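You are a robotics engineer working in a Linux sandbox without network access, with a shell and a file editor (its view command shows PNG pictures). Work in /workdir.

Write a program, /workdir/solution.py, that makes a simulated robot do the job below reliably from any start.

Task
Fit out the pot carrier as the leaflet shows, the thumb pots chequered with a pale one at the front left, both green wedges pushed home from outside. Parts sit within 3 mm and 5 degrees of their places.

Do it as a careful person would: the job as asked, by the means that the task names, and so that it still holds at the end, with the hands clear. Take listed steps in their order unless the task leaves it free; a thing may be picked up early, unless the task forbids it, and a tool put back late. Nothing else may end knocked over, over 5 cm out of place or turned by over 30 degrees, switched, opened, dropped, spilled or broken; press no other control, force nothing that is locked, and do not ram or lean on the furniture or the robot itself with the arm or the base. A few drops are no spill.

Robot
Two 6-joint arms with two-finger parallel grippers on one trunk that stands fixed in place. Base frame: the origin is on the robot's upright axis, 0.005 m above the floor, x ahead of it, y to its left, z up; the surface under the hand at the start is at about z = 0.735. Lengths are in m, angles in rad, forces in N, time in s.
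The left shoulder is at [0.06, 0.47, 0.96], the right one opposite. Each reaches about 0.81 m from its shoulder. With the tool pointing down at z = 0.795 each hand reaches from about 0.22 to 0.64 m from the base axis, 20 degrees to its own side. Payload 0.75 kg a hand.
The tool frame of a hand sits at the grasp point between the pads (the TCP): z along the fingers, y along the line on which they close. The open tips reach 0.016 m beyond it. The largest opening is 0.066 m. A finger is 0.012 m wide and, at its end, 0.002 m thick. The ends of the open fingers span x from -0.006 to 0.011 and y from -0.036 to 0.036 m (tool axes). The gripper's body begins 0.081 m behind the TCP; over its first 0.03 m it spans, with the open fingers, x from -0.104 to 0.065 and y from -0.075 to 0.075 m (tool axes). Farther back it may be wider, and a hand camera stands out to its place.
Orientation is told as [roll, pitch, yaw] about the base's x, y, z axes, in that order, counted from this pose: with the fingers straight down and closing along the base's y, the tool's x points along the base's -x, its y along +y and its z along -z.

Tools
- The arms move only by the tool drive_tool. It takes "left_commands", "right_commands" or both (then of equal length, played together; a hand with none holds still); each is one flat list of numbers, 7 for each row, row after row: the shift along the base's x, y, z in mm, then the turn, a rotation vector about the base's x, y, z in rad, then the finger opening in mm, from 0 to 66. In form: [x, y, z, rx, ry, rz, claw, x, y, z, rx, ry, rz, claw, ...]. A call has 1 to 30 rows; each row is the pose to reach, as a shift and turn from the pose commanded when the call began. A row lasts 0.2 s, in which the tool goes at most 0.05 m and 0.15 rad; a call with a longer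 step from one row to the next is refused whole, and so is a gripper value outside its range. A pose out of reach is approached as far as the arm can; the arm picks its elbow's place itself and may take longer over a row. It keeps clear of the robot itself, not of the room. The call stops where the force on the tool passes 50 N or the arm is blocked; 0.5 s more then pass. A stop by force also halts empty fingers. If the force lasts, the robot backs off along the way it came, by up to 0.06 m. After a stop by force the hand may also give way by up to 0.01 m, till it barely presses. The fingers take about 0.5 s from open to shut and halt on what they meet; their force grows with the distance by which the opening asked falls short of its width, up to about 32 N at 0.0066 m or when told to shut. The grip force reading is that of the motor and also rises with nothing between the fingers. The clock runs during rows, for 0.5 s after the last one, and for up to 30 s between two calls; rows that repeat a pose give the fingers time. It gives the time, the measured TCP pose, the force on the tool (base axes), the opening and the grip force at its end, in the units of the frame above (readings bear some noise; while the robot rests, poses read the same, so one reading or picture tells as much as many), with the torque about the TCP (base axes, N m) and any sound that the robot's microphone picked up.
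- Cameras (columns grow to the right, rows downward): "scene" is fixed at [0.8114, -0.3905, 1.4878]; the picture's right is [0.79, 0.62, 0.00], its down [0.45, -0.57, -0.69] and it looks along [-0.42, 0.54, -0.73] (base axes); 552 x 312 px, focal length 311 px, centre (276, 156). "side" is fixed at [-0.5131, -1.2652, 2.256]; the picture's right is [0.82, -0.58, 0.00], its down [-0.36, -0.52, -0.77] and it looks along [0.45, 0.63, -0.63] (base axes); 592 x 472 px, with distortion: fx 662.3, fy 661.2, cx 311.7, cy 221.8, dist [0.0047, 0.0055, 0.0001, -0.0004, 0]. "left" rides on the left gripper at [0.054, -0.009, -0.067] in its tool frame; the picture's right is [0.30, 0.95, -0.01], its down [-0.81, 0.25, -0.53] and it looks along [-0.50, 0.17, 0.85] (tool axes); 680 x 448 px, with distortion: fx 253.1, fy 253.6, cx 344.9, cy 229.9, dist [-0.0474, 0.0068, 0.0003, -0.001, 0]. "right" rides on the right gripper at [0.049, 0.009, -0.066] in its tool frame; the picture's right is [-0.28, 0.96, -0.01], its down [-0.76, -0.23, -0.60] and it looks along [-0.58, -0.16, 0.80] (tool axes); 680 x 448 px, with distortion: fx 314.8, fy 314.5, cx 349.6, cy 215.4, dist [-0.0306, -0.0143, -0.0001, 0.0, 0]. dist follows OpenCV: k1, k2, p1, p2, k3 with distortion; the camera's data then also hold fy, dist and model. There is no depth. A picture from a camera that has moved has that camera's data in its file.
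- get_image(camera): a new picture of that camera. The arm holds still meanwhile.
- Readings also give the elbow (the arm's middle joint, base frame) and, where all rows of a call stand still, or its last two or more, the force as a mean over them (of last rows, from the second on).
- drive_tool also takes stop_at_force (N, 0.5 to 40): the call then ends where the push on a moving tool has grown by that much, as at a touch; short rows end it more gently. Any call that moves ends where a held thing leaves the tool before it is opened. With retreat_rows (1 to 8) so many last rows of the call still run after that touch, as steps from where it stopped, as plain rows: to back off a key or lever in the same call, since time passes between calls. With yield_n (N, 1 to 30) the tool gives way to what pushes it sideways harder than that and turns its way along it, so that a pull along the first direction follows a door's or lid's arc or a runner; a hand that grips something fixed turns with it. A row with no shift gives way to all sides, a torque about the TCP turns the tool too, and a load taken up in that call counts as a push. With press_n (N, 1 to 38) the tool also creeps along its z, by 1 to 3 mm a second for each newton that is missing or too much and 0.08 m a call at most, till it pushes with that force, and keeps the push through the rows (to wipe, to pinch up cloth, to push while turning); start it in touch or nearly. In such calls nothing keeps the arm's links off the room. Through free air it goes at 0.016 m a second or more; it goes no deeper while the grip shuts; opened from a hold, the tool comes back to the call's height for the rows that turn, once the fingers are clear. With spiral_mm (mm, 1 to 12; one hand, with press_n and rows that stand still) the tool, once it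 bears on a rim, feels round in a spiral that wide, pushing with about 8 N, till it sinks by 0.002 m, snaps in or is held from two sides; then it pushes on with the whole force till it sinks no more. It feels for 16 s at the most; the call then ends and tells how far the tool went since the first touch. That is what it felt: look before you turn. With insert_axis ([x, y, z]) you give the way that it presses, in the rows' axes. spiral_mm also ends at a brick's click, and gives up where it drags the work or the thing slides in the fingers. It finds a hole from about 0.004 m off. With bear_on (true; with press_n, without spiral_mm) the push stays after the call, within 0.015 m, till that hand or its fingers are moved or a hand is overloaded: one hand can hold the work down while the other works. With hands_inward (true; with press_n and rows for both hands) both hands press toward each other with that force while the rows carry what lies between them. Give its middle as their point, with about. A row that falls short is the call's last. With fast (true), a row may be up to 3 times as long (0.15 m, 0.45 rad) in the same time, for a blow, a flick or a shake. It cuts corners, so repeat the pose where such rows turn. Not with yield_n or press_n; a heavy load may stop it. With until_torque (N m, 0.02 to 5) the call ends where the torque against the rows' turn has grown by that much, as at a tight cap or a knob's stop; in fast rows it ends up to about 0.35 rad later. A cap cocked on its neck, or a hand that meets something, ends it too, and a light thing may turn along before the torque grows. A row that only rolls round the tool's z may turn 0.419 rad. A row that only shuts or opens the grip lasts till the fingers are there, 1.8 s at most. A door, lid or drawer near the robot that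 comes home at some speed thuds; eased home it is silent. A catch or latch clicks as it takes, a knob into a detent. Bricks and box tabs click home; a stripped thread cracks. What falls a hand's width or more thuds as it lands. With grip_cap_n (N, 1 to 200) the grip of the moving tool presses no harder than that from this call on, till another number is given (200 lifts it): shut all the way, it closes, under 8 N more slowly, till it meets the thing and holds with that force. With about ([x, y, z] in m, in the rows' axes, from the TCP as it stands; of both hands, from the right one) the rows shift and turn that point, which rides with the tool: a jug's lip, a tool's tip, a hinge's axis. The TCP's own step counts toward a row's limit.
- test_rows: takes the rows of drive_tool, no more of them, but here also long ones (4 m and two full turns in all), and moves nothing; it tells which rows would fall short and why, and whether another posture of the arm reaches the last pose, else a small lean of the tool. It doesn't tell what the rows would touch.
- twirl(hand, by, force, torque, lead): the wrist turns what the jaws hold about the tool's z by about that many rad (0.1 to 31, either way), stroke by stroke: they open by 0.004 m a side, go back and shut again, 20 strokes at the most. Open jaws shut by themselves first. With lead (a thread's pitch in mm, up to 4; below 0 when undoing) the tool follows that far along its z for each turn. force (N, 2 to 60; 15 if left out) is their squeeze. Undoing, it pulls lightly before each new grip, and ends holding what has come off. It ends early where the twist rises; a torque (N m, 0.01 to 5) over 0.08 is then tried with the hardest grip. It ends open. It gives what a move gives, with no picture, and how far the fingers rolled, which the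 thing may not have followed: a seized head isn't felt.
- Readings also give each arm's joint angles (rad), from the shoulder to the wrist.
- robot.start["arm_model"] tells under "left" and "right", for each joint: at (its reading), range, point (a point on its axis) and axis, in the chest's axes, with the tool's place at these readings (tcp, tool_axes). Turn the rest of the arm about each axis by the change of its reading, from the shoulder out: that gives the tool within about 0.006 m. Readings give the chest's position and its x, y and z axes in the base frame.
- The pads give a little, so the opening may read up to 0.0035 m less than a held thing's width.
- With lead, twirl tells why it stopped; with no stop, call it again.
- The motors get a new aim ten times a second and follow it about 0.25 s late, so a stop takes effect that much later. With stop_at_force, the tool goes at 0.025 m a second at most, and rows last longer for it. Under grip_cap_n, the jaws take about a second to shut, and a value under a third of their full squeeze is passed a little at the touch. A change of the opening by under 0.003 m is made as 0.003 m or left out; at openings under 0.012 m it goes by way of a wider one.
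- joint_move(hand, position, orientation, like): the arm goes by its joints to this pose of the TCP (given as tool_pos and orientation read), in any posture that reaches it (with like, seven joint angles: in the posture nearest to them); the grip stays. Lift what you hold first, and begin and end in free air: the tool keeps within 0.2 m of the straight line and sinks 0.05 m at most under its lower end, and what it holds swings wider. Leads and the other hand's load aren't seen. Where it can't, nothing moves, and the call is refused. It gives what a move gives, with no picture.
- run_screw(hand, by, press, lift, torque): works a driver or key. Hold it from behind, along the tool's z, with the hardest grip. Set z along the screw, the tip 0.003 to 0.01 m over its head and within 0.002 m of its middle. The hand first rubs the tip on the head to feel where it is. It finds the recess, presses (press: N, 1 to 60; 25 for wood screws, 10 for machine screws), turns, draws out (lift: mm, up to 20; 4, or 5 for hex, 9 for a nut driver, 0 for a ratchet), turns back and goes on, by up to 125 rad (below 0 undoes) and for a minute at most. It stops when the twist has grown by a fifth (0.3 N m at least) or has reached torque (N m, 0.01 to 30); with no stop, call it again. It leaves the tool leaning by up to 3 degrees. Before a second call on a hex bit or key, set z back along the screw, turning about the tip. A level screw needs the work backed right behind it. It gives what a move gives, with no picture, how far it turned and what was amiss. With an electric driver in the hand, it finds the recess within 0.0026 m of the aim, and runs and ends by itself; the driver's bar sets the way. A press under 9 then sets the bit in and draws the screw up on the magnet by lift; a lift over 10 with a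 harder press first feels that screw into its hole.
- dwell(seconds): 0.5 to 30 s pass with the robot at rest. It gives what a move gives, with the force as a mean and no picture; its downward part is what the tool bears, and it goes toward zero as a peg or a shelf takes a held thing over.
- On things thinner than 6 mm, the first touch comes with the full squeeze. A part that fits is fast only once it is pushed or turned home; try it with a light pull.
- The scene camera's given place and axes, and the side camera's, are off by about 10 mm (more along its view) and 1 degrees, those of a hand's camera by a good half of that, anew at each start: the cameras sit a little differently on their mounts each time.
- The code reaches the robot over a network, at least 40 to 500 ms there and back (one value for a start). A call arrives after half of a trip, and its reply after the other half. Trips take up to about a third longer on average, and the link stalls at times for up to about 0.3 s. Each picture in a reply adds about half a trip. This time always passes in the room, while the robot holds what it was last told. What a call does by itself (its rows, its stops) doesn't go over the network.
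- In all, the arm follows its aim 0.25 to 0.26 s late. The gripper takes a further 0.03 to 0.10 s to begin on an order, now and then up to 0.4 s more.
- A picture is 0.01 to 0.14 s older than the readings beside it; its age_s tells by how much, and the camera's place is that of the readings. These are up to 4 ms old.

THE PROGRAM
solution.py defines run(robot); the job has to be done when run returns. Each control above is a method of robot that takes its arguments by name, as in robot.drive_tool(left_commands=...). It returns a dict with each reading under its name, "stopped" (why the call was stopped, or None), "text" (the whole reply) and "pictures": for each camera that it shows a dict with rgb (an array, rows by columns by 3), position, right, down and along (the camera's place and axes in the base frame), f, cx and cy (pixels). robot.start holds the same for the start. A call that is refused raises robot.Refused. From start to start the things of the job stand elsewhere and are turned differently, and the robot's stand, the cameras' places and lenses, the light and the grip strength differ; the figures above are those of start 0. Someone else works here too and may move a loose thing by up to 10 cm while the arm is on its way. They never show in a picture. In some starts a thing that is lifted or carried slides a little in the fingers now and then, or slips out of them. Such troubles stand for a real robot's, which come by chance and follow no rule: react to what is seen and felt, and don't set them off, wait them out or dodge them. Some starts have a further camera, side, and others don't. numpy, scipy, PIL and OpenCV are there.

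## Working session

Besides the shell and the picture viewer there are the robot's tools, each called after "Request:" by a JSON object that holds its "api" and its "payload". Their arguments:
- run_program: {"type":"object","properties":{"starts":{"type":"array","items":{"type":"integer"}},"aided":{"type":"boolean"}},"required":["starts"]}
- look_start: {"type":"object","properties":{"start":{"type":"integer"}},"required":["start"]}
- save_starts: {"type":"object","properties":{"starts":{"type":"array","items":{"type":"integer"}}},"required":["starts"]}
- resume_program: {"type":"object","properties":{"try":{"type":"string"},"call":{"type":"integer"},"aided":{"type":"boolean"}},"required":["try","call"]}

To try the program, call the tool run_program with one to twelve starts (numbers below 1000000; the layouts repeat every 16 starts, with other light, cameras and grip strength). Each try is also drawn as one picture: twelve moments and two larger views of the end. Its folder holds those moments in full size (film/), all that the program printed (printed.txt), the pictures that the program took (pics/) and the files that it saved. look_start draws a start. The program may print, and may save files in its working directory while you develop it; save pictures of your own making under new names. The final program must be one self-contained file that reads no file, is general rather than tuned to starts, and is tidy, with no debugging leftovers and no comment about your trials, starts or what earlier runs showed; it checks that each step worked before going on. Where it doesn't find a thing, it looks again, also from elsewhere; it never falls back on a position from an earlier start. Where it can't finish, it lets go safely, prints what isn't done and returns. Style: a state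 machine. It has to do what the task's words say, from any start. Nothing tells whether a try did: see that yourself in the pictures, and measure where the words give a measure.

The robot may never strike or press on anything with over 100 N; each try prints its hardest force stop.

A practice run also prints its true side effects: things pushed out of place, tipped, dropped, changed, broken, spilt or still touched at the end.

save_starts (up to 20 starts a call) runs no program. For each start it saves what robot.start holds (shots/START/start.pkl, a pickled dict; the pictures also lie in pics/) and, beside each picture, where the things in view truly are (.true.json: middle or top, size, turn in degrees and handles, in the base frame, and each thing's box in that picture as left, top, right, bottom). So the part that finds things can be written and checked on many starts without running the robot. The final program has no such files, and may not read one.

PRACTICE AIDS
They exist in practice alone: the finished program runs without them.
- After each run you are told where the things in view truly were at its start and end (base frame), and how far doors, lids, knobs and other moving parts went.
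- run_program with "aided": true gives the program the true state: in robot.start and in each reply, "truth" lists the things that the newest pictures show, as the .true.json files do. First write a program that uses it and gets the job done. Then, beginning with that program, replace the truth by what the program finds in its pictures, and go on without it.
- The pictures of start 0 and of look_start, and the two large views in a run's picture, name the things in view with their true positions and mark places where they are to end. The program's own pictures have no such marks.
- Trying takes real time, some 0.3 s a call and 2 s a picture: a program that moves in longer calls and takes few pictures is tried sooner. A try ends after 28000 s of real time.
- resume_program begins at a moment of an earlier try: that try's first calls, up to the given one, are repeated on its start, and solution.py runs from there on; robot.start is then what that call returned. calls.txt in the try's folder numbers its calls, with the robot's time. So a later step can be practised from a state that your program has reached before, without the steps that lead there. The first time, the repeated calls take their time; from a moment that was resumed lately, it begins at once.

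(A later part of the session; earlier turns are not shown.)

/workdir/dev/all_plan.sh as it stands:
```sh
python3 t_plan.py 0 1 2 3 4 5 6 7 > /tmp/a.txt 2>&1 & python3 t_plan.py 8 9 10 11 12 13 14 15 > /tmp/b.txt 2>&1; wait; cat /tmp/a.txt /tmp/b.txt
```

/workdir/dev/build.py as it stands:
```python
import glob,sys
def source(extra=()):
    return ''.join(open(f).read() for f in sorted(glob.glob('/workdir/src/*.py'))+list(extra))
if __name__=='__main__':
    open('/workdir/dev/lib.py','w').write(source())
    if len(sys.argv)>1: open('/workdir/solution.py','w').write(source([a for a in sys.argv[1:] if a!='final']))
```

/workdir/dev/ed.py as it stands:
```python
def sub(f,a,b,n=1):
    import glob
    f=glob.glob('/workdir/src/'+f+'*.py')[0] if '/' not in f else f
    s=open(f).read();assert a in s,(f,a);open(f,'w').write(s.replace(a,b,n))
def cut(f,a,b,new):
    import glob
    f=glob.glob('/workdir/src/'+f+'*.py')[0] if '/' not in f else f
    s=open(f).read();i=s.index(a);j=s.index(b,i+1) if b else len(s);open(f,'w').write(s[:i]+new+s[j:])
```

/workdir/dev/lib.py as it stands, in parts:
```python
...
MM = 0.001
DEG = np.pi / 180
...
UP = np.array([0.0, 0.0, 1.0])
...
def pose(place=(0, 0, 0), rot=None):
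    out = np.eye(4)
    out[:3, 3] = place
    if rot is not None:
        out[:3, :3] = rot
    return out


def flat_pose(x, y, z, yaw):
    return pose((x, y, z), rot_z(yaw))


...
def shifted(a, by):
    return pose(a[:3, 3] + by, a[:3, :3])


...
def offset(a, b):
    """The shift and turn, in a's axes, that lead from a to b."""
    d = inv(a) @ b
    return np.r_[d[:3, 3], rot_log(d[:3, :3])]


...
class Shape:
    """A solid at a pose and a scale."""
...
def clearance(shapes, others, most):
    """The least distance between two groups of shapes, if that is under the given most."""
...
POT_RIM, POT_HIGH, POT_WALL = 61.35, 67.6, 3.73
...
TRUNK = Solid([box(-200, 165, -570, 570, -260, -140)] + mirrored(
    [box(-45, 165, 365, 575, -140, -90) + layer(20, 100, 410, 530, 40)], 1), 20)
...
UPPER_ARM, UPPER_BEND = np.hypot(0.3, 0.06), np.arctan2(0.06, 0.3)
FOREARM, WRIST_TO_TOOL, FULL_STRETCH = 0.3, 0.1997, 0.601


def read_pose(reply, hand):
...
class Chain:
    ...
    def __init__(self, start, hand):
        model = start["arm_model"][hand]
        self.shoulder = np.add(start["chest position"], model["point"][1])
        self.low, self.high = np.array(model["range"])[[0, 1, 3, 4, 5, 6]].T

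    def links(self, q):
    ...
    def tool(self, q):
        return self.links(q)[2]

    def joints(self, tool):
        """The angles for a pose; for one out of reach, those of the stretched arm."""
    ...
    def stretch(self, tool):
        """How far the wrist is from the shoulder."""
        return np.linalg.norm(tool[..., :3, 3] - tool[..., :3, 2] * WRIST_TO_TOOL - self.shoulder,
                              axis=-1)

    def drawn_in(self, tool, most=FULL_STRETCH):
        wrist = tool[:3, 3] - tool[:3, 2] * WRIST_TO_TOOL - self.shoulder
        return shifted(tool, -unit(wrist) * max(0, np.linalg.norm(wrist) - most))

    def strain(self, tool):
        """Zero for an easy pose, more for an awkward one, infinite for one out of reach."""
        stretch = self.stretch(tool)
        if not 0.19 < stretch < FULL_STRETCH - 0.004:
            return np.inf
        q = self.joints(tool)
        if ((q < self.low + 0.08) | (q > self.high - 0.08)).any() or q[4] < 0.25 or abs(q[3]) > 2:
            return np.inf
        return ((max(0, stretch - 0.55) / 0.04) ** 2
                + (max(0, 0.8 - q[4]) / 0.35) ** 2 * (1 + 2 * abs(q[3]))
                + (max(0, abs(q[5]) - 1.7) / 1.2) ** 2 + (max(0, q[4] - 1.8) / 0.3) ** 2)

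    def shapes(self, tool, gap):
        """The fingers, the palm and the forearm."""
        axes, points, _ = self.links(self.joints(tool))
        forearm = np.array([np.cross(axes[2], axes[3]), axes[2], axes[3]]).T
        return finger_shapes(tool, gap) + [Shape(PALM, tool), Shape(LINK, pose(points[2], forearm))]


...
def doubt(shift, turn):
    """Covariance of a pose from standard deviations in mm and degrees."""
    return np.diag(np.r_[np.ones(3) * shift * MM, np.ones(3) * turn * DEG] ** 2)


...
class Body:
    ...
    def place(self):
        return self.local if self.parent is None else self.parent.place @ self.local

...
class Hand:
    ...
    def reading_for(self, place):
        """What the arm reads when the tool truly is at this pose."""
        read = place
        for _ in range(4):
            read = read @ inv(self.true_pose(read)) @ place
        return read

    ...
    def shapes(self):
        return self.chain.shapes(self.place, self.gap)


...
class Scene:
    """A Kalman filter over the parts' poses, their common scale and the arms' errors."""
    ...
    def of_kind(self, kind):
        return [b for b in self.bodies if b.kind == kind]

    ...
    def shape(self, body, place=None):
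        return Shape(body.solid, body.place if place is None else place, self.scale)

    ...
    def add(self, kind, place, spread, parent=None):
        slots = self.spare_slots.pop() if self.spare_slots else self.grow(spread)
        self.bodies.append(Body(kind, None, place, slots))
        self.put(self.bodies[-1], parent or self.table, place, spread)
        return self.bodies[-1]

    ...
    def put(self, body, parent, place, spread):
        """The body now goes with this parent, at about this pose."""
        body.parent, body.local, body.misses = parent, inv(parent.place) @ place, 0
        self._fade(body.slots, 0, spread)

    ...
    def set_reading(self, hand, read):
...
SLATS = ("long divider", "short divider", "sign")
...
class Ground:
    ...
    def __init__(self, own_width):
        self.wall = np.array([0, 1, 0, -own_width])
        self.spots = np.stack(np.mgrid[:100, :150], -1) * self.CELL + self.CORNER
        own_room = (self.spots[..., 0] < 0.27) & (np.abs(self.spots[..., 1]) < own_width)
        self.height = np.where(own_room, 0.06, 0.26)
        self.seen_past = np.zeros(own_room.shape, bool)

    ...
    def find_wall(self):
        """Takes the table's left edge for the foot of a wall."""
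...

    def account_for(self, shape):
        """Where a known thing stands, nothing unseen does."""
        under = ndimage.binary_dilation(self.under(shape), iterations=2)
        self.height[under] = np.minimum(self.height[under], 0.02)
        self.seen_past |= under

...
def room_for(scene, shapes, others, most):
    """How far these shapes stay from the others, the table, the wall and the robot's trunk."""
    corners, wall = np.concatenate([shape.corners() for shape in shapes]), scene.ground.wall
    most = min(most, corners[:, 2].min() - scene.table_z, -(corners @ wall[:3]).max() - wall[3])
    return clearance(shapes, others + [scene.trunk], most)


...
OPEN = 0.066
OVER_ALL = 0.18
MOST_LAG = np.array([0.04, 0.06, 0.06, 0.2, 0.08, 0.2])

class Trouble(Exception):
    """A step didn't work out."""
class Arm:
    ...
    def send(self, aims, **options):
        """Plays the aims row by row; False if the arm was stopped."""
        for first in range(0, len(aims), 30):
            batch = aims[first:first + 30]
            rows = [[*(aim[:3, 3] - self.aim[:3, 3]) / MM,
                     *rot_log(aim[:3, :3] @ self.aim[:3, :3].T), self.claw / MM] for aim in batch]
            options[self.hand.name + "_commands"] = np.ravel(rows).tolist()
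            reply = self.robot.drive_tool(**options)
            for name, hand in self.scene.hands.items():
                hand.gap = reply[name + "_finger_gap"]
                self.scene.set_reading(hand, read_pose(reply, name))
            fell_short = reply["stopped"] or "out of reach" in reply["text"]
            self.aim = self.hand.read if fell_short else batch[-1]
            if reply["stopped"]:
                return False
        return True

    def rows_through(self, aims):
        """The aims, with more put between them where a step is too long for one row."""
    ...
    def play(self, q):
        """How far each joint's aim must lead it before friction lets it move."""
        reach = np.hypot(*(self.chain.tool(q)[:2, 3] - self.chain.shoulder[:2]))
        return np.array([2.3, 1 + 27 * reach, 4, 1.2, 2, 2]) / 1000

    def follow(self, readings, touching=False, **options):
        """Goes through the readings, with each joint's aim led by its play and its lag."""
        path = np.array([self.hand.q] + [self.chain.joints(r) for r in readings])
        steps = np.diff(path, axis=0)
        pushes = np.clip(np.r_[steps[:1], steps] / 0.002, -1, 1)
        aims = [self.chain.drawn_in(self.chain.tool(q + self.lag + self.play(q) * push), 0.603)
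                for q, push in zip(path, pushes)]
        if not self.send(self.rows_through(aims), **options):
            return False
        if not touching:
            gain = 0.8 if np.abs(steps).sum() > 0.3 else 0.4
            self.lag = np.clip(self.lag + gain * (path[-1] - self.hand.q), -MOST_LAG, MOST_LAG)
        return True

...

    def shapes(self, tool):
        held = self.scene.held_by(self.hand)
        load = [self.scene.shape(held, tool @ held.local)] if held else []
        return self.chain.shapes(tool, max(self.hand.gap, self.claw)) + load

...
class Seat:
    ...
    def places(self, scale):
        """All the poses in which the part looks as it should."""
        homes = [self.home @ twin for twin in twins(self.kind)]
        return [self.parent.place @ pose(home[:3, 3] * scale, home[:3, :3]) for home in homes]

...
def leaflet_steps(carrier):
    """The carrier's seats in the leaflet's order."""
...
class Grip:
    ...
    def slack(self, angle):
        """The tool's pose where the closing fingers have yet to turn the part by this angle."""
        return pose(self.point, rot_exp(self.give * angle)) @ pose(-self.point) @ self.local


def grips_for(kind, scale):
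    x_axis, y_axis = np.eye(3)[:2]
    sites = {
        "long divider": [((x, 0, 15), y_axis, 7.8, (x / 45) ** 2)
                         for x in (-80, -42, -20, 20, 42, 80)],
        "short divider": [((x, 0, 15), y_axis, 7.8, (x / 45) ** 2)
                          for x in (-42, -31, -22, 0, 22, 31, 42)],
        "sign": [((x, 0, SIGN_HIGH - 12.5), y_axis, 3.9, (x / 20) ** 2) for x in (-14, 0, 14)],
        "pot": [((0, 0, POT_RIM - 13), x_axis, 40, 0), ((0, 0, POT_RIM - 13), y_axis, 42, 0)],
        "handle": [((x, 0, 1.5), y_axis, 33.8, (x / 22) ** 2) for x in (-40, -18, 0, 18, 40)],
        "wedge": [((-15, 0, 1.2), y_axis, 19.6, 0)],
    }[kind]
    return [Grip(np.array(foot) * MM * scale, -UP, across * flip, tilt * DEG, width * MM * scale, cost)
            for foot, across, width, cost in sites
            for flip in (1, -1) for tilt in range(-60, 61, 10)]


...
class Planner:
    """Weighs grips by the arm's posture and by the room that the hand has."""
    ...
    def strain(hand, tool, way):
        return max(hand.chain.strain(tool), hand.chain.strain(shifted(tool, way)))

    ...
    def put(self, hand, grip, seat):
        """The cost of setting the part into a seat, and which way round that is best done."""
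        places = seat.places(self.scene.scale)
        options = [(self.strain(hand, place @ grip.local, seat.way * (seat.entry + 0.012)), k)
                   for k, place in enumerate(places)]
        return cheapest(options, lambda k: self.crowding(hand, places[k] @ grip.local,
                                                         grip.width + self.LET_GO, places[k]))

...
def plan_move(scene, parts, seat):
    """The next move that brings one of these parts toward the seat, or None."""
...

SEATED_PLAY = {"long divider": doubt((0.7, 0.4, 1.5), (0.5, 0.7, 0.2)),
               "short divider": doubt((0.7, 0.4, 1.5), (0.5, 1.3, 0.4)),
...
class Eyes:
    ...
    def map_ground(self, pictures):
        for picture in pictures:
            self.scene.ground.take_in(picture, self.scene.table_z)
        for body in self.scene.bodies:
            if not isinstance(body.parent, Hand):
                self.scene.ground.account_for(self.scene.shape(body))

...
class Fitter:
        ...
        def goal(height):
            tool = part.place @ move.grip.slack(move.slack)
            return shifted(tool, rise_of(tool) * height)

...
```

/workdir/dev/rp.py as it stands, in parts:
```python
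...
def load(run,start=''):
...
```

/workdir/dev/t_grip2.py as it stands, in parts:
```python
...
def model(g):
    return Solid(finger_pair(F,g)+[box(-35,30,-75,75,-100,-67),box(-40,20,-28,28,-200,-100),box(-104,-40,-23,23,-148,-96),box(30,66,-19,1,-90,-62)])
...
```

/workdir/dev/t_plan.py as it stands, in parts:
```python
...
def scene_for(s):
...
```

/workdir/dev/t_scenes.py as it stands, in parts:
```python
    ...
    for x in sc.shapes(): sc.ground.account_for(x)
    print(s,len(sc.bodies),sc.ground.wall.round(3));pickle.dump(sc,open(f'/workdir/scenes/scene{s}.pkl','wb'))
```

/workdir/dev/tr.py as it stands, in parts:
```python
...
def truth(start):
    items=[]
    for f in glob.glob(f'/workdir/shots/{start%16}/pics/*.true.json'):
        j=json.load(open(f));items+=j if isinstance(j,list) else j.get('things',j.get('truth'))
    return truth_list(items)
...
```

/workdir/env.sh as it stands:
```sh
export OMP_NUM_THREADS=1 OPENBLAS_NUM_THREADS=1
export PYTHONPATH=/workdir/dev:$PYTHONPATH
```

View /workdir/v/a.png

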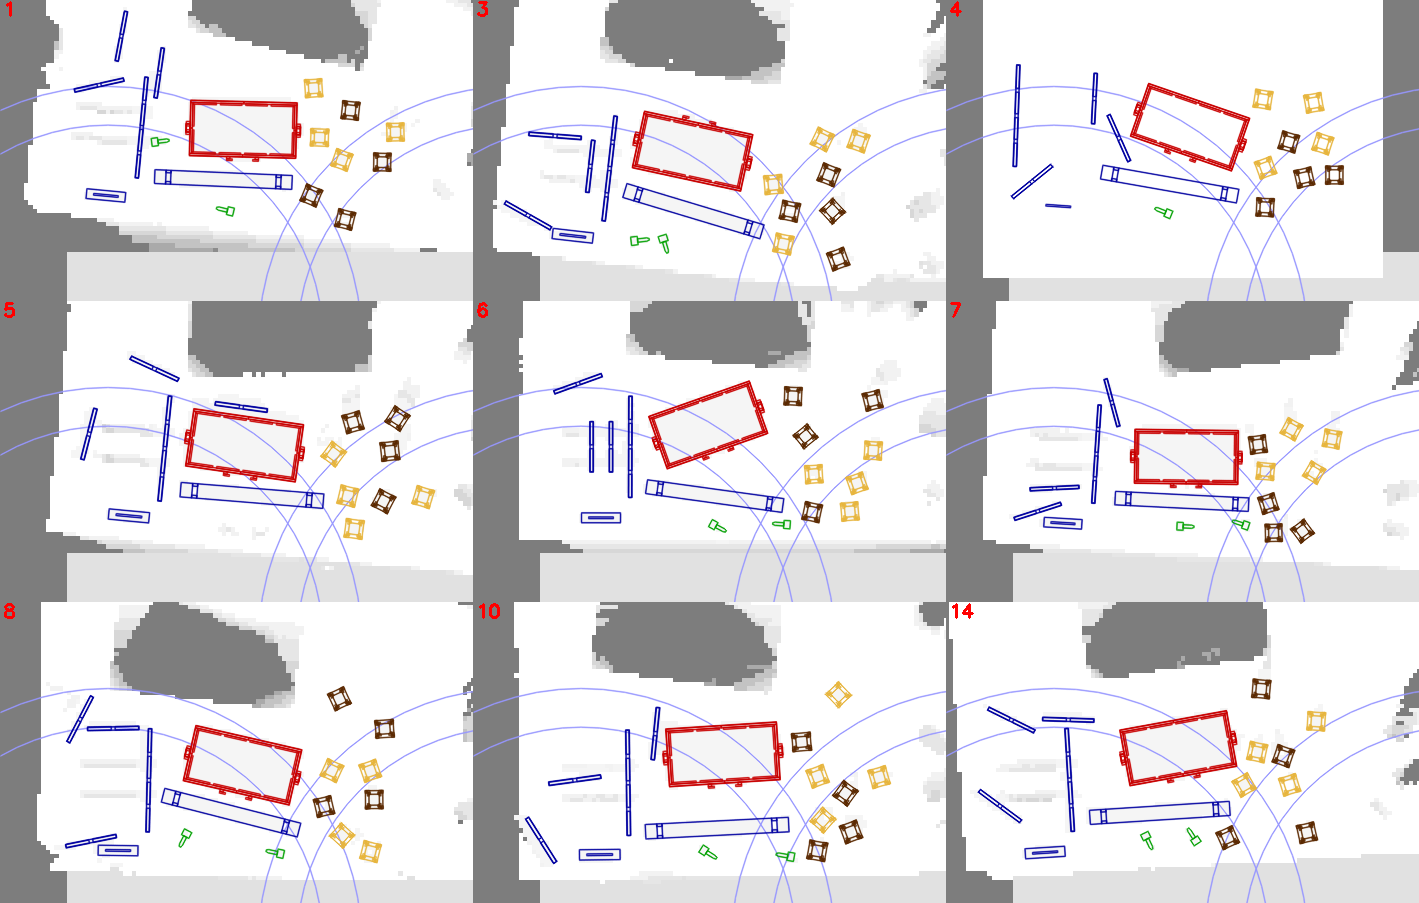

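```bash
cd /workdir && . env.sh && cd dev && for s in 16 18 27 29 31; do awk '/PICK/{p=($0~/slack -?[1-9]/); if(p) a=$0} p&&/in\[/{sub(/.*PICK/,"",a);sub(/->.*\]/,"",a);sub(/cpu.*/,"",a); b=$0; sub(/.* in\[/,"in[",b); print a,b; p=0}' ../runs/010_start$s/trace.txt; done | cut -c1-130 | head -20; cat > why.py <<'E'
from t_plan import *
def why(sc,part,slacks=(0,-10,10,-20,20,-28,28,-36,36),top=6):
    pl=Planner(sc,part);R=[]
    for h in sc.hands.values():
        for g in pl.grips:
            for s in slacks:
                T=part.place@g.slack(s*DEG);c=pl.strain(h,T,UP*.03)
                if c<99:
                  for mg in (.0055,.013):
                    sh=h.chain.shapes(T,min(OPEN,g.width+2*mg));own=[sc.shape(part)]
                    r=np.array([room_for(sc,sh[2:],pl.others+own,.025)-.005,clearance(sh[:2],own,.02)-.003,clearance(sh[:2],pl.others,.02)-.0005])/MM
                    R.append((r.min(),h.name,(g.point/MM).round(),g.local[:3,2].round(2),g.local[2,0].round(2),s,mg,round(c,1),r.round(1)))
    for r in sorted(R,key=lambda r:-r[0])[:top]: print(*r[1:])
if __name__=='__main__':
  for s,k,x,y in ((5,'short divider',.6,.16),(14,'pot',.655,-.015),(1,'pot',.645,-.01)):
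    sc=scene_for(s);b=min(sc.of_kind(k),key=lambda b:np.hypot(*(b.place[:2,3]-(x,y))));C=sc.of_kind('carrier')[0];print(s,b.place[:3,3].round(3),(offset(C.place,b.place)*1000).round())
    if s==14: sc.bodies=[o for o in sc.bodies if o.kind!='pot' or o is b]
    why(sc,b)
E
python3 why.py
```

```text
 pale pot 2 at the back  x 0 tilt 20 slack 20 open 65  in[-2.8 -0.0 -0.7 | -0.7 0.5 -4.2] gap 40.3
 right short divider  x 31 tilt 20 slack 10 open 34  in[2.8 0.1 0.9 | -0.2 -0.5 -0.2] gap 6.8
 sign  x 0 tilt 0 slack -7 open 30  in[0.0 0.0 -0.0 | 0.0 0.0 0.0] gap 2.8
 pale pot 4 at the back  x 0 tilt 40 slack 10 open 66  in[-0.4 0.1 0.5 | 0.6 1.8 -0.2] gap 40.3
 right short divider  x 29 tilt 20 slack -10 open 33  in[1.7 -0.0 0.3 | 0.3 2.3 -0.5] gap 6.3
 pale pot 2 at the back  x 0 tilt 30 slack -10 open 65  in[-2.8 -0.2 0.8 | 0.8 2.8 -2.5] gap 38.2
 dark pot 4 at the front  x 0 tilt 40 slack 10 open 63  in[0.0 0.1 -0.8 | 0.0 -0.5 -0.6] gap 37.2
5 [0.605 0.16  0.747] [  -20.    88.     1.    14.    43. -3134.]
left [-42.   0.  19.] [ 0.  0. -1.] 0.0 -36 0.0055 2.2 [16.1 -1.9 -2.4]
left [31.  0. 20.] [ 0.34  0.   -0.94] 0.34 20 0.013 0.5 [12.5  6.  -2.4]
left [22.  0. 20.] [ 0.34  0.   -0.94] -0.34 -20 0.013 0.8 [ 9.   6.  -2.4]
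left [31.  0. 20.] [ 0.34  0.   -0.94] -0.34 -20 0.013 0.7 [ 3.1  6.  -2.4]
left [22.  0. 20.] [ 0.34  0.   -0.94] 0.34 20 0.013 0.7 [ 4.9  6.  -2.5]
left [ 0.  0. 19.] [ 0.  0. -1.] 0.0 36 0.0055 2.6 [15.8 -1.9 -2.5]
14 [ 0.649 -0.012  0.744] [ 215.  101.   -0.    4.    3. 2878.]
1 [ 0.646 -0.008  0.734] [  161.   100.    -0.     2.    -0. -3052.]
```

```bash
cd /workdir && . env.sh && cd dev && python3 - <<'E'
from why import *
sc=scene_for(14);b=min(sc.of_kind('pot'),key=lambda b:np.hypot(*(b.place[:2,3]-(.655,-.015))));h=sc.hands['right'];print(h.chain.shoulder,h.chain.low,h.chain.high)
for g in grips_for('pot',sc.scale):
    for s in (-28,-20,20,28):
        T=b.place@g.slack(s*DEG)
        if h.chain.stretch(T)<.6: print(s,T[:3,2].round(2),h.chain.stretch(T).round(3),h.chain.joints(T).round(2),h.chain.strain(T),h.chain.strain(shifted(T,UP*.03)))
for s in range(16): print(pickle.load(open(f'/workdir/shots/{s}/start.pkl','rb'))['arm_model']['right']['point'][1],end=' ')
E
```

```text
[ 0.0601 -0.4701  0.9599] [-3.05433 -1.81514  0.03491 -3.05433 -1.8326  -3.05433] [3.05433 1.22173 3.10669 3.05433 2.19911 3.05433]
-28 [ 0.79  0.34 -0.5 ] 0.575 [ 0.74  1.15  0.84 -1.15  0.32  1.31] inf 5.755556736436297
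-20 [ 0.83  0.23 -0.5 ] 0.585 [ 0.78  1.2   0.72 -1.12  0.49  1.34] inf 2.8030791811091897
-28 [ 0.7   0.3  -0.64] 0.593 [ 0.73  1.21  0.6  -0.49  0.53  0.65] inf inf
-28 [ 0.7   0.3  -0.64] 0.589 [ 0.73  1.19  0.67 -0.54  0.5  -2.44] inf 2.4699617882978573
-20 [ 0.74  0.2  -0.64] 0.598 [ 0.77  1.26  0.52 -0.64  0.66 -2.26] inf inf
-28 [ 0.79  0.34 -0.5 ] 0.572 [ 0.74  1.14  0.87 -1.23  0.31 -1.75] inf 6.261857597141347
-20 [ 0.83  0.23 -0.5 ] 0.582 [ 0.78  1.2   0.76 -1.17  0.48 -1.74] inf 2.93759533564377
20 [ 0.36  0.79 -0.5 ] 0.593 [ 0.52  1.26  0.61  1.08  0.61 -1.33] inf inf
28 [ 0.47  0.73 -0.5 ] 0.58 [ 0.56  1.18  0.78  1.15  0.42 -1.34] inf 3.845054871195124
28 [ 0.41  0.65 -0.64] 0.598 [ 0.57  1.25  0.52  0.58  0.63 -0.77] inf inf
28 [ 0.41  0.65 -0.64] 0.594 [0.57 1.22 0.6  0.62 0.58 2.32] inf inf
20 [ 0.36  0.79 -0.5 ] 0.591 [0.52 1.25 0.65 1.12 0.6  1.76] inf inf
28 [ 0.47  0.73 -0.5 ] 0.578 [0.55 1.17 0.81 1.21 0.41 1.73] inf 4.093922917266128
[0.06, -0.47, 0.0] [0.06, -0.47, 0.0] [0.06, -0.47, 0.0] [0.06, -0.47, 0.0] [0.06, -0.47, 0.0] [0.06, -0.47, 0.0] [0.06, -0.47, 0.0] [0.06, -0.47, 0.0] [0.06, -0.47, 0.0] [0.06, -0.47, 0.0] [0.06, -0.47, 0.0] [0.06, -0.47, 0.0] [0.06, -0.47, 0.0] [0.06, -0.47, 0.0] [0.06, -0.47, 0.0] [0.06, -0.47, 0.0] 
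```

```bash
cd /workdir && . env.sh && cd dev && cat > /tmp/e1.py <<'E'
from ed import *
# reach
sub('b_','''        self.low, self.high = np.array(model["range"])[[0, 1, 3, 4, 5, 6]].T
''','''        low, high = np.array(model["range"])[[0, 1, 3, 4, 5, 6]].T
        self.low, self.high = low + JOINT_MARGINS, high - JOINT_MARGINS
''')
sub('b_','''0.3, 0.1997, 0.601
''','''0.3, 0.1997, 0.601
JOINT_MARGINS = np.array([0.08, 0.02, 0.08, 0.08, 0.08, 0.08])
''')
sub('b_','(q < self.low + 0.08) | (q > self.high - 0.08)','(q < self.low) | (q > self.high)')
sub('b_','''        return ((max(0, stretch - 0.55) / 0.04) ** 2
''','''        return ((max(0, stretch - 0.55) / 0.04) ** 2 + (max(0, q[1] - 1.13) / 0.05) ** 2
''')
# ground
sub('e_space','''    def account_for(self, shape):
        """Where a known thing stands, nothing unseen does."""''','''    def account_for(self, shape, level):
        """Where a known thing stands, nothing unseen is higher than this level."""''')
sub('e_space','np.minimum(self.height[under], 0.02)','np.minimum(self.height[under], level)')
sub('h_','self.scene.ground.account_for(self.scene.shape(body))','self.scene.ground.account_for(self.scene.shape(body), RACK * (body.kind in SLATS))')
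sub('h_','''SEATED_PLAY =''','''RACK = 0.02
SEATED_PLAY =''')
# arms
cut('f_','''        for first in range(0, len(aims), 30):''','''            rows = [[''','''        while aims:
            aims = self.rows_through(aims)
            batch, aims = aims[:30], aims[30:]
''')
sub('f_','if not self.send(self.rows_through(aims), **options):','if not self.send(aims, **options):')
sub('f_','''        aims = [self.chain.drawn_in(self.chain.tool(q + self.lag + self.play(q) * push), 0.603)
                for q, push in zip(path, pushes)]
''','''        aims = [self.aim_for(q, push) for q, push in zip(path, pushes)]
''')
sub('f_','''    def follow(self''','''    def aim_for(self, q, push):
        return self.chain.drawn_in(self.chain.tool(q + self.lag + self.play(q) * push), 0.603)

    def learn_lag(self, wanted, gain):
        self.lag = np.clip(self.lag + gain * (wanted - self.hand.q), -MOST_LAG, MOST_LAG)

    def follow(self''')
sub('f_','''            gain = 0.8 if np.abs(steps).sum() > 0.3 else 0.4
            self.lag = np.clip(self.lag + gain * (path[-1] - self.hand.q), -MOST_LAG, MOST_LAG)
''','''            self.learn_lag(path[-1], 0.8 if np.abs(steps).sum() > 0.3 else 0.4)
''')
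sub('f_','''    def shapes(self, tool):''','''    def hop(self, goal, touching=False):
        """Comes down onto a pose with every joint arriving from the same side as ever.

        Friction then leaves the same error each time, which the lag makes up for.
        """
        hand = self.hand
        path = np.array([self.chain.joints(hand.reading_for(shifted(goal, UP * height * MM)))
                         for height in (13, 13, 13, 13, 13, 13, 8, 4, 0)])
        down = np.clip((path[-1] - path[0]) / 0.002, -1, 1) * (0, 1, 1, 0, 1, 0)
        path[2:4] += SWING
        if not self.send([self.aim_for(q, down if k > 3 else -down) for k, q in enumerate(path)]):
            raise Trouble(f"the {hand.name} arm was stopped on its way down")
        miss = (goal - hand.place)[:3, 3] * (1, 1, not touching)
        wanted = hand.reading_for(pose(hand.place[:3, 3] + miss, goal[:3, :3]))
        self.learn_lag(self.chain.joints(wanted), 0.9 if np.linalg.norm(miss) > 0.9 * MM else 0.6)

    def shapes(self, tool):''')
sub('f_','''MOST_LAG =''','''SWING = np.array([0.008, 0, 0.012, 0.012, 0, 0.016])
MOST_LAG =''')
# grips
sub('g_','''        "short divider": [((x, 0, 15), y_axis, 7.8, (x / 45) ** 2)
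                          for x in (-42, -31, -22, 0, 22, 31, 42)],''','''        "short divider": [((x, 0, z), y_axis, 7.8, (x / 45) ** 2 + (z - 15) / 2)
                          for x in (-42, -26, 0, 26, 42) for z in (15, 21.5)],''')
sub('g_','''((0, 0, POT_RIM - 13), x_axis, 40, 0), ((0, 0, POT_RIM - 13), y_axis, 42, 0)''','''((0, 0, POT_RIM - 12), x_axis, 41, 0), ((0, 0, POT_RIM - 12), y_axis, 42, 0)''')
sub('g_','(x, 0, 1.5), y_axis, 33.8','(x, 0, 2.5), y_axis, 33.8')
sub('g_','((-15, 0, 1.2), y_axis, 19.6, 0)','((-16, 0, 2.8), y_axis, 19.6, 0)')
E
python3 /tmp/e1.py; python3 build.py; cat > t_plan.py <<'E'
from tr import *
import os
def from_plain(s,d):
    sc=Scene(pickle.load(open(f'/workdir/shots/{s%16}/start.pkl','rb')));sc.scale=d['scale'];sc.table.local=d['table'];g=sc.ground;g.height=d['ground']['height'].astype(float);g.wall=d['ground']['wall'];g.seen_past=d['ground']['seen_past']
    for k,T,par,sh,seat in d['bodies']: b=sc.add(k,T,doubt(1,1),sc.of_kind(par)[0] if sc.of_kind(par) else None);b.shades=sh;b.seat=seat
    for n,h in d['hands'].items(): H=sc.hands[n];H.errors=h['errors'];H.gap=h['gap'];H.camera.local=h['mount'];H.table_hue=h['hue'];sc.set_reading(H,h['read'])
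    return sc
def scene_for(s):
    if os.path.exists(f'/workdir/scenes/plain{s}.pkl'): return from_plain(s,pickle.load(open(f'/workdir/scenes/plain{s}.pkl','rb')))
    sc=Scene(pickle.load(open(f'/workdir/shots/{s}/start.pkl','rb')))
    if os.path.exists(f'/workdir/scenes/scene{s}.pkl'):
        H=sc.hands;sc=pickle.load(open(f'/workdir/scenes/scene{s}.pkl','rb'));sc.trunk=Shape(TRUNK,pose((0,0,.96)));sc.ground.find_wall()
        for n in H: sc.hands[n].chain=H[n].chain
        for b in sc.bodies: sc.ground.account_for(sc.shape(b),.02*(b.kind in SLATS))
        return sc
    TL,sc.scale=truth(s);sc.table.local[2,3]=[t for t in TL if t[0]=='carrier'][0][1][2,3]
    for k,T,n in TL:
        if T[2,3]<sc.table_z+.002: T[2,3]=sc.table_z
        sc.add(k,T,doubt(1,1)).shades=[float(n[0]=='p')]
    g=sc.ground;g.wall[3]=-.64;g.height[(g.spots[...,0]>.2)&(g.spots[...,1]<.64)&(g.spots[...,1]>-.3)]=0
    return sc
if __name__=='__main__':
  for s in map(int,sys.argv[1:]):
    sc=scene_for(s);C=sc.of_kind('carrier')[0];t=time.time();o='';sh=[np.median(b.shades) for b in sc.of_kind('pot')];mid=(max(sh)+min(sh))/2
    for seat in leaflet_steps(C):
        parts=[b for b in sc.of_kind(seat.kind) if b.parent is not C and (seat.pale is None or seat.pale==(np.median(b.shades)>mid))]
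        o+=' '+seat.kind[:2]+':'
        if not parts: parts=[sc.add(seat.kind,flat_pose(.26,.3,sc.table_z,0),doubt(1,1))];o+='?'
        for k in range(5):
            c,m=plan_move(sc,parts,seat)
            if m is None: o+='NONE(%d)'%len(Planner(sc,parts[0]).picks);sc.put(parts[0],C,seat.places(sc.scale)[0],doubt(1,1));break
            o+='%s%s%.0f/%.0f%s'%('' if m.part in parts else '*',m.hand.name[0].upper(),c,np.arccos(-m.grip.local[2,2])/DEG*(np.sign(m.grip.local[0,2]) if seat.kind=='wedge' else 1),'s%.0f'%abs(m.slack/DEG) if m.slack else '')
            if m.part.kind in SLATS and m.part.place[1,3]<.41: sc.ground.account_for(sc.shape(m.part),0)
            if m.seat.kind=='carrier': o+=str(((m.seat.places(sc.scale)[0]-C.place)[:2,3]*100).round())
            sc.put(C if m.seat.kind=='carrier' else m.part,m.seat.parent,m.seat.places(sc.scale)[m.twin],doubt(1,1))
            if m.seat is seat: break
            o+='>'
    print('#',s,'%.0fs'%(time.time()-t),o.replace('po:',''),flush=True)
E
sh all_plan.sh
```

```text
# 0 27s  lo:L0/0 sh:L1/10 sh:L3/20 sh:L4/30s10 si:L0/20 L1/20 L4/30 L4/30s10 R4/0>L0/20 R6/0>L3/20 R4/20>L0/0 R5/30>L1/10 R6/20>L2/20 ha:L4/0 we:L2/-10 we:?L4/-30
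# 1 18s  lo:L1/10 sh:L1/10 sh:L7/20s10 sh:L3/30 si:L1/30 L8/30s10 R7/0>L3/30 R6/30>L1/10 NONE(0) L6/10 L3/20 R6/0>L3/20 R7/40>L3/30 ha:L2/10 we:L2/30 we:L13/-10>R10/50s10
# 2 24s  lo:L0/0 sh:L0/0 sh:L9/20 sh:L6/20 si:L0/0 L2/20 L2/20 L3/20 R4/20>L1/20 L2/20 L0/0 L1/10 L3/20 ha:L0/0 we:L2/0 we:L2/-20
# 3 24s  lo:L0/0 sh:L0/0 sh:L5/20 sh:L10/10s10 si:L0/30 L0/20 L1/10 R4/0>L0/0 R4/10>L0/20 L2/20 L2/20 L4/20 R5/0>L2/20 ha:L0/0 we:L2/-30 we:L2/10
# 4 24s  lo:L3/0s10 sh:L1/10 sh:L5/20 sh:L6/20 si:L0/10 R4/20>L0/20 R4/10>L1/20 R5/30>L1/10 NONE(3) NONE(48) L2/10 R6/0>L3/20 R7/20>L3/20 ha:L2/30 we:L3/0 we:?L7/-20>R3/30
# 5 29s  lo:L2/0 sh:L2/10s10 sh:L8/20s10 sh:NONE(0) si:L0/10 L1/20 L3/30 R4/0>L0/10 R6/20>L3/30 R6/0>L3/20 R4/0>L0/0 R5/10>L1/10 R6/20>L2/20 ha:L4/10s10 we:?L2/-20 we:?L6/-40
# 6 18s  lo:L11/20s7 sh:L1/10 sh:L3/30 sh:L5/20>L1/30 si:L0/0 L3/30 R4/10>L1/20 R4/10>L1/30 R9/10>L5/30 L5/20 L4/40 R7/20>L3/30 R12/60s10>L4/40 ha:L1/20 we:L2/-10 we:NONE(31)
# 7 30s  lo:L3/0s7 sh:L0/0 sh:L4/20 sh:L3/30 si:L0/20 L3/30 L17/40s10 NONE(42) R7/20>L4/30 L3/20 L2/0 L2/10 R7/40>L3/20 ha:L8/10s10 we:L2/-10 we:L5/-30
# 8 34s  lo:L0/0 sh:L0/0 sh:L9/20s10 sh:L7/10>L4/20 si:L0/20 L0/20 L2/30 R4/0>L0/10 R4/20>L0/20 R6/0>L3/20 L2/10 R5/10>L1/0 R8/30>L2/20 ha:L7/30s20 we:L2/-10 we:L6/10>R2/30
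# 9 31s  lo:L1/20 sh:L0/10 sh:L3/20 sh:L2/30 si:L0/0 L2/60 R5/0>L1/20 R6/30>L0/30 R10/30>L5/30 L6/10 L4/30 R7/10>L4/20 R16/50s20>L3/30 ha:L4/10s10 we:L2/10 we:?L7/-20>R3/30
# 10 35s  lo:L0/0 sh:L0/0 sh:L11/0s20>L3/20 sh:L10/0s20>L1/30 si:L0/20 L3/40s10 R4/0>L0/20 R3/10>L0/20 R7/30>L2/20 L3/20 L6/30 L4/40 R4/50 ha:L0/10 we:L2/0 we:R6/-10>R3/40
# 11 24s  lo:L2/0 sh:L0/0 sh:L6/30 sh:L5/20s10 si:L1/10s7 L5/20 L2/20 L7/40 R7/40>L1/20 L2/20 L0/0 L1/10 R6/30>L2/20 ha:L2/0 we:L2/10 we:L4/-20
# 12 21s  lo:L5/0s7 sh:L0/0 sh:L1/30 sh:L5/30s20 si:L0/20 L3/20 L1/20 L1/40 R3/0>L0/20 L3/20 L4/30 L7/40 R8/60s10 ha:L1/0 we:L3/10 we:?L3/-30
# 13 25s  lo:L3/0 sh:L0/0 sh:L2/20 sh:L2/30 si:L0/20 L3/10 L1/20 R4/20>L0/10 L6/30s20 L3/20 L5/30 R4/20>L0/0 R7/40>L2/20 ha:L2/0 we:L2/10 we:L3/-20
# 14 20s  lo:L0/0 sh:L0/0 sh:L4/20 sh:L6/20s10 si:L0/20 L1/20 L4/30 L3/20 R5/20>L1/20 L3/20 L0/0 L4/40 R16/50s28>L3/20 ha:L0/0 we:L2/-10 we:L8/10>L5/-40
# 15 27s  lo:L0/0 sh:L1/10 sh:L5/20 sh:L5/20s10 si:L0/20 L1/20 L6/30s10 R4/20>L1/20 R5/30>L0/20 L3/20 R5/10>L1/0 R5/0>L2/10 R5/30 ha:L1/0 we:L2/-10 we:L4/-30
```

```bash
cd /workdir && . env.sh && cd dev && sed -i 's/for mg in (.0055,.013)/for mg in (.0055,.007,.009,.013)/; s/slacks=(0,-10,10,-20,20,/slacks=(0,-5,5,-10,10,15,-15,-20,20,/' why.py && python3 why.py
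```

```text
5 [0.605 0.16  0.747] [  -20.    88.     1.    14.    43. -3134.]
left [42.  0. 26.] [-0.17  0.   -0.98] 0.17 0 0.0055 1.4 [ 1.6  2.5 -0.3]
left [26.  0. 27.] [-0.34  0.   -0.94] -0.34 0 0.0055 1.2 [ 9.8  2.5 -0.7]
left [26.  0. 27.] [-0.34  0.   -0.94] 0.34 0 0.0055 1.1 [-0.1  2.5 -0.7]
left [26.  0. 25.] [ 0.  0. -1.] 0.0 -5 0.0055 1.3 [20.   2.1 -1.3]
left [-42.   0.  27.] [-0.34  0.   -0.94] 0.34 -5 0.0055 1.2 [20.   2.  -1.3]
left [-42.   0.  27.] [-0.34  0.   -0.94] -0.34 5 0.0055 1.6 [18.7  2.  -1.3]
14 [ 0.649 -0.012  0.744] [ 215.  101.   -0.    4.    3. 2878.]
right [ 0.  0. 55.] [ 0.   -0.87 -0.5 ] 0.87 -20 0.013 5.2 [ 5.6  3.4 19.5]
right [ 0.  0. 55.] [ 0.   -0.77 -0.64] 0.77 -28 0.013 4.1 [13.2  2.3 19.5]
right [ 0.  0. 55.] [ 0.   -0.87 -0.5 ] -0.87 -28 0.013 6.8 [14.6  2.1 19.5]
right [ 0.  0. 55.] [ 0.   -0.87 -0.5 ] 0.87 -28 0.013 7.2 [ 7.9  2.1 19.5]
right [ 0.  0. 55.] [ 0.87  0.   -0.5 ] -0.87 28 0.013 5.2 [20.   2.  19.5]
right [ 0.  0. 55.] [ 0.87  0.   -0.5 ] 0.87 28 0.013 5.3 [ 7.7  2.  19.5]
1 [ 0.646 -0.008  0.734] [  161.   100.    -0.     2.    -0. -3052.]
right [ 0.  0. 54.] [ 0.   -0.77 -0.64] 0.77 -28 0.0055 4.6 [-13.1  -4.    3.6]
right [ 0.  0. 54.] [ 0.   -0.77 -0.64] 0.77 -28 0.007 4.6 [-13.1  -2.5   3.6]
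right [ 0.  0. 54.] [ 0.   -0.77 -0.64] 0.77 -28 0.009 4.6 [-13.1  -0.7   3.6]
right [ 0.  0. 54.] [ 0.   -0.77 -0.64] 0.77 -28 0.013 4.6 [-13.1   2.4   3.5]
right [ 0.  0. 54.] [ 0.87  0.   -0.5 ] 0.87 36 0.0055 6.6 [-13.8  -5.1   7.2]
right [ 0.  0. 54.] [ 0.87  0.   -0.5 ] 0.87 36 0.007 6.6 [-13.8  -3.7   5.9]
```

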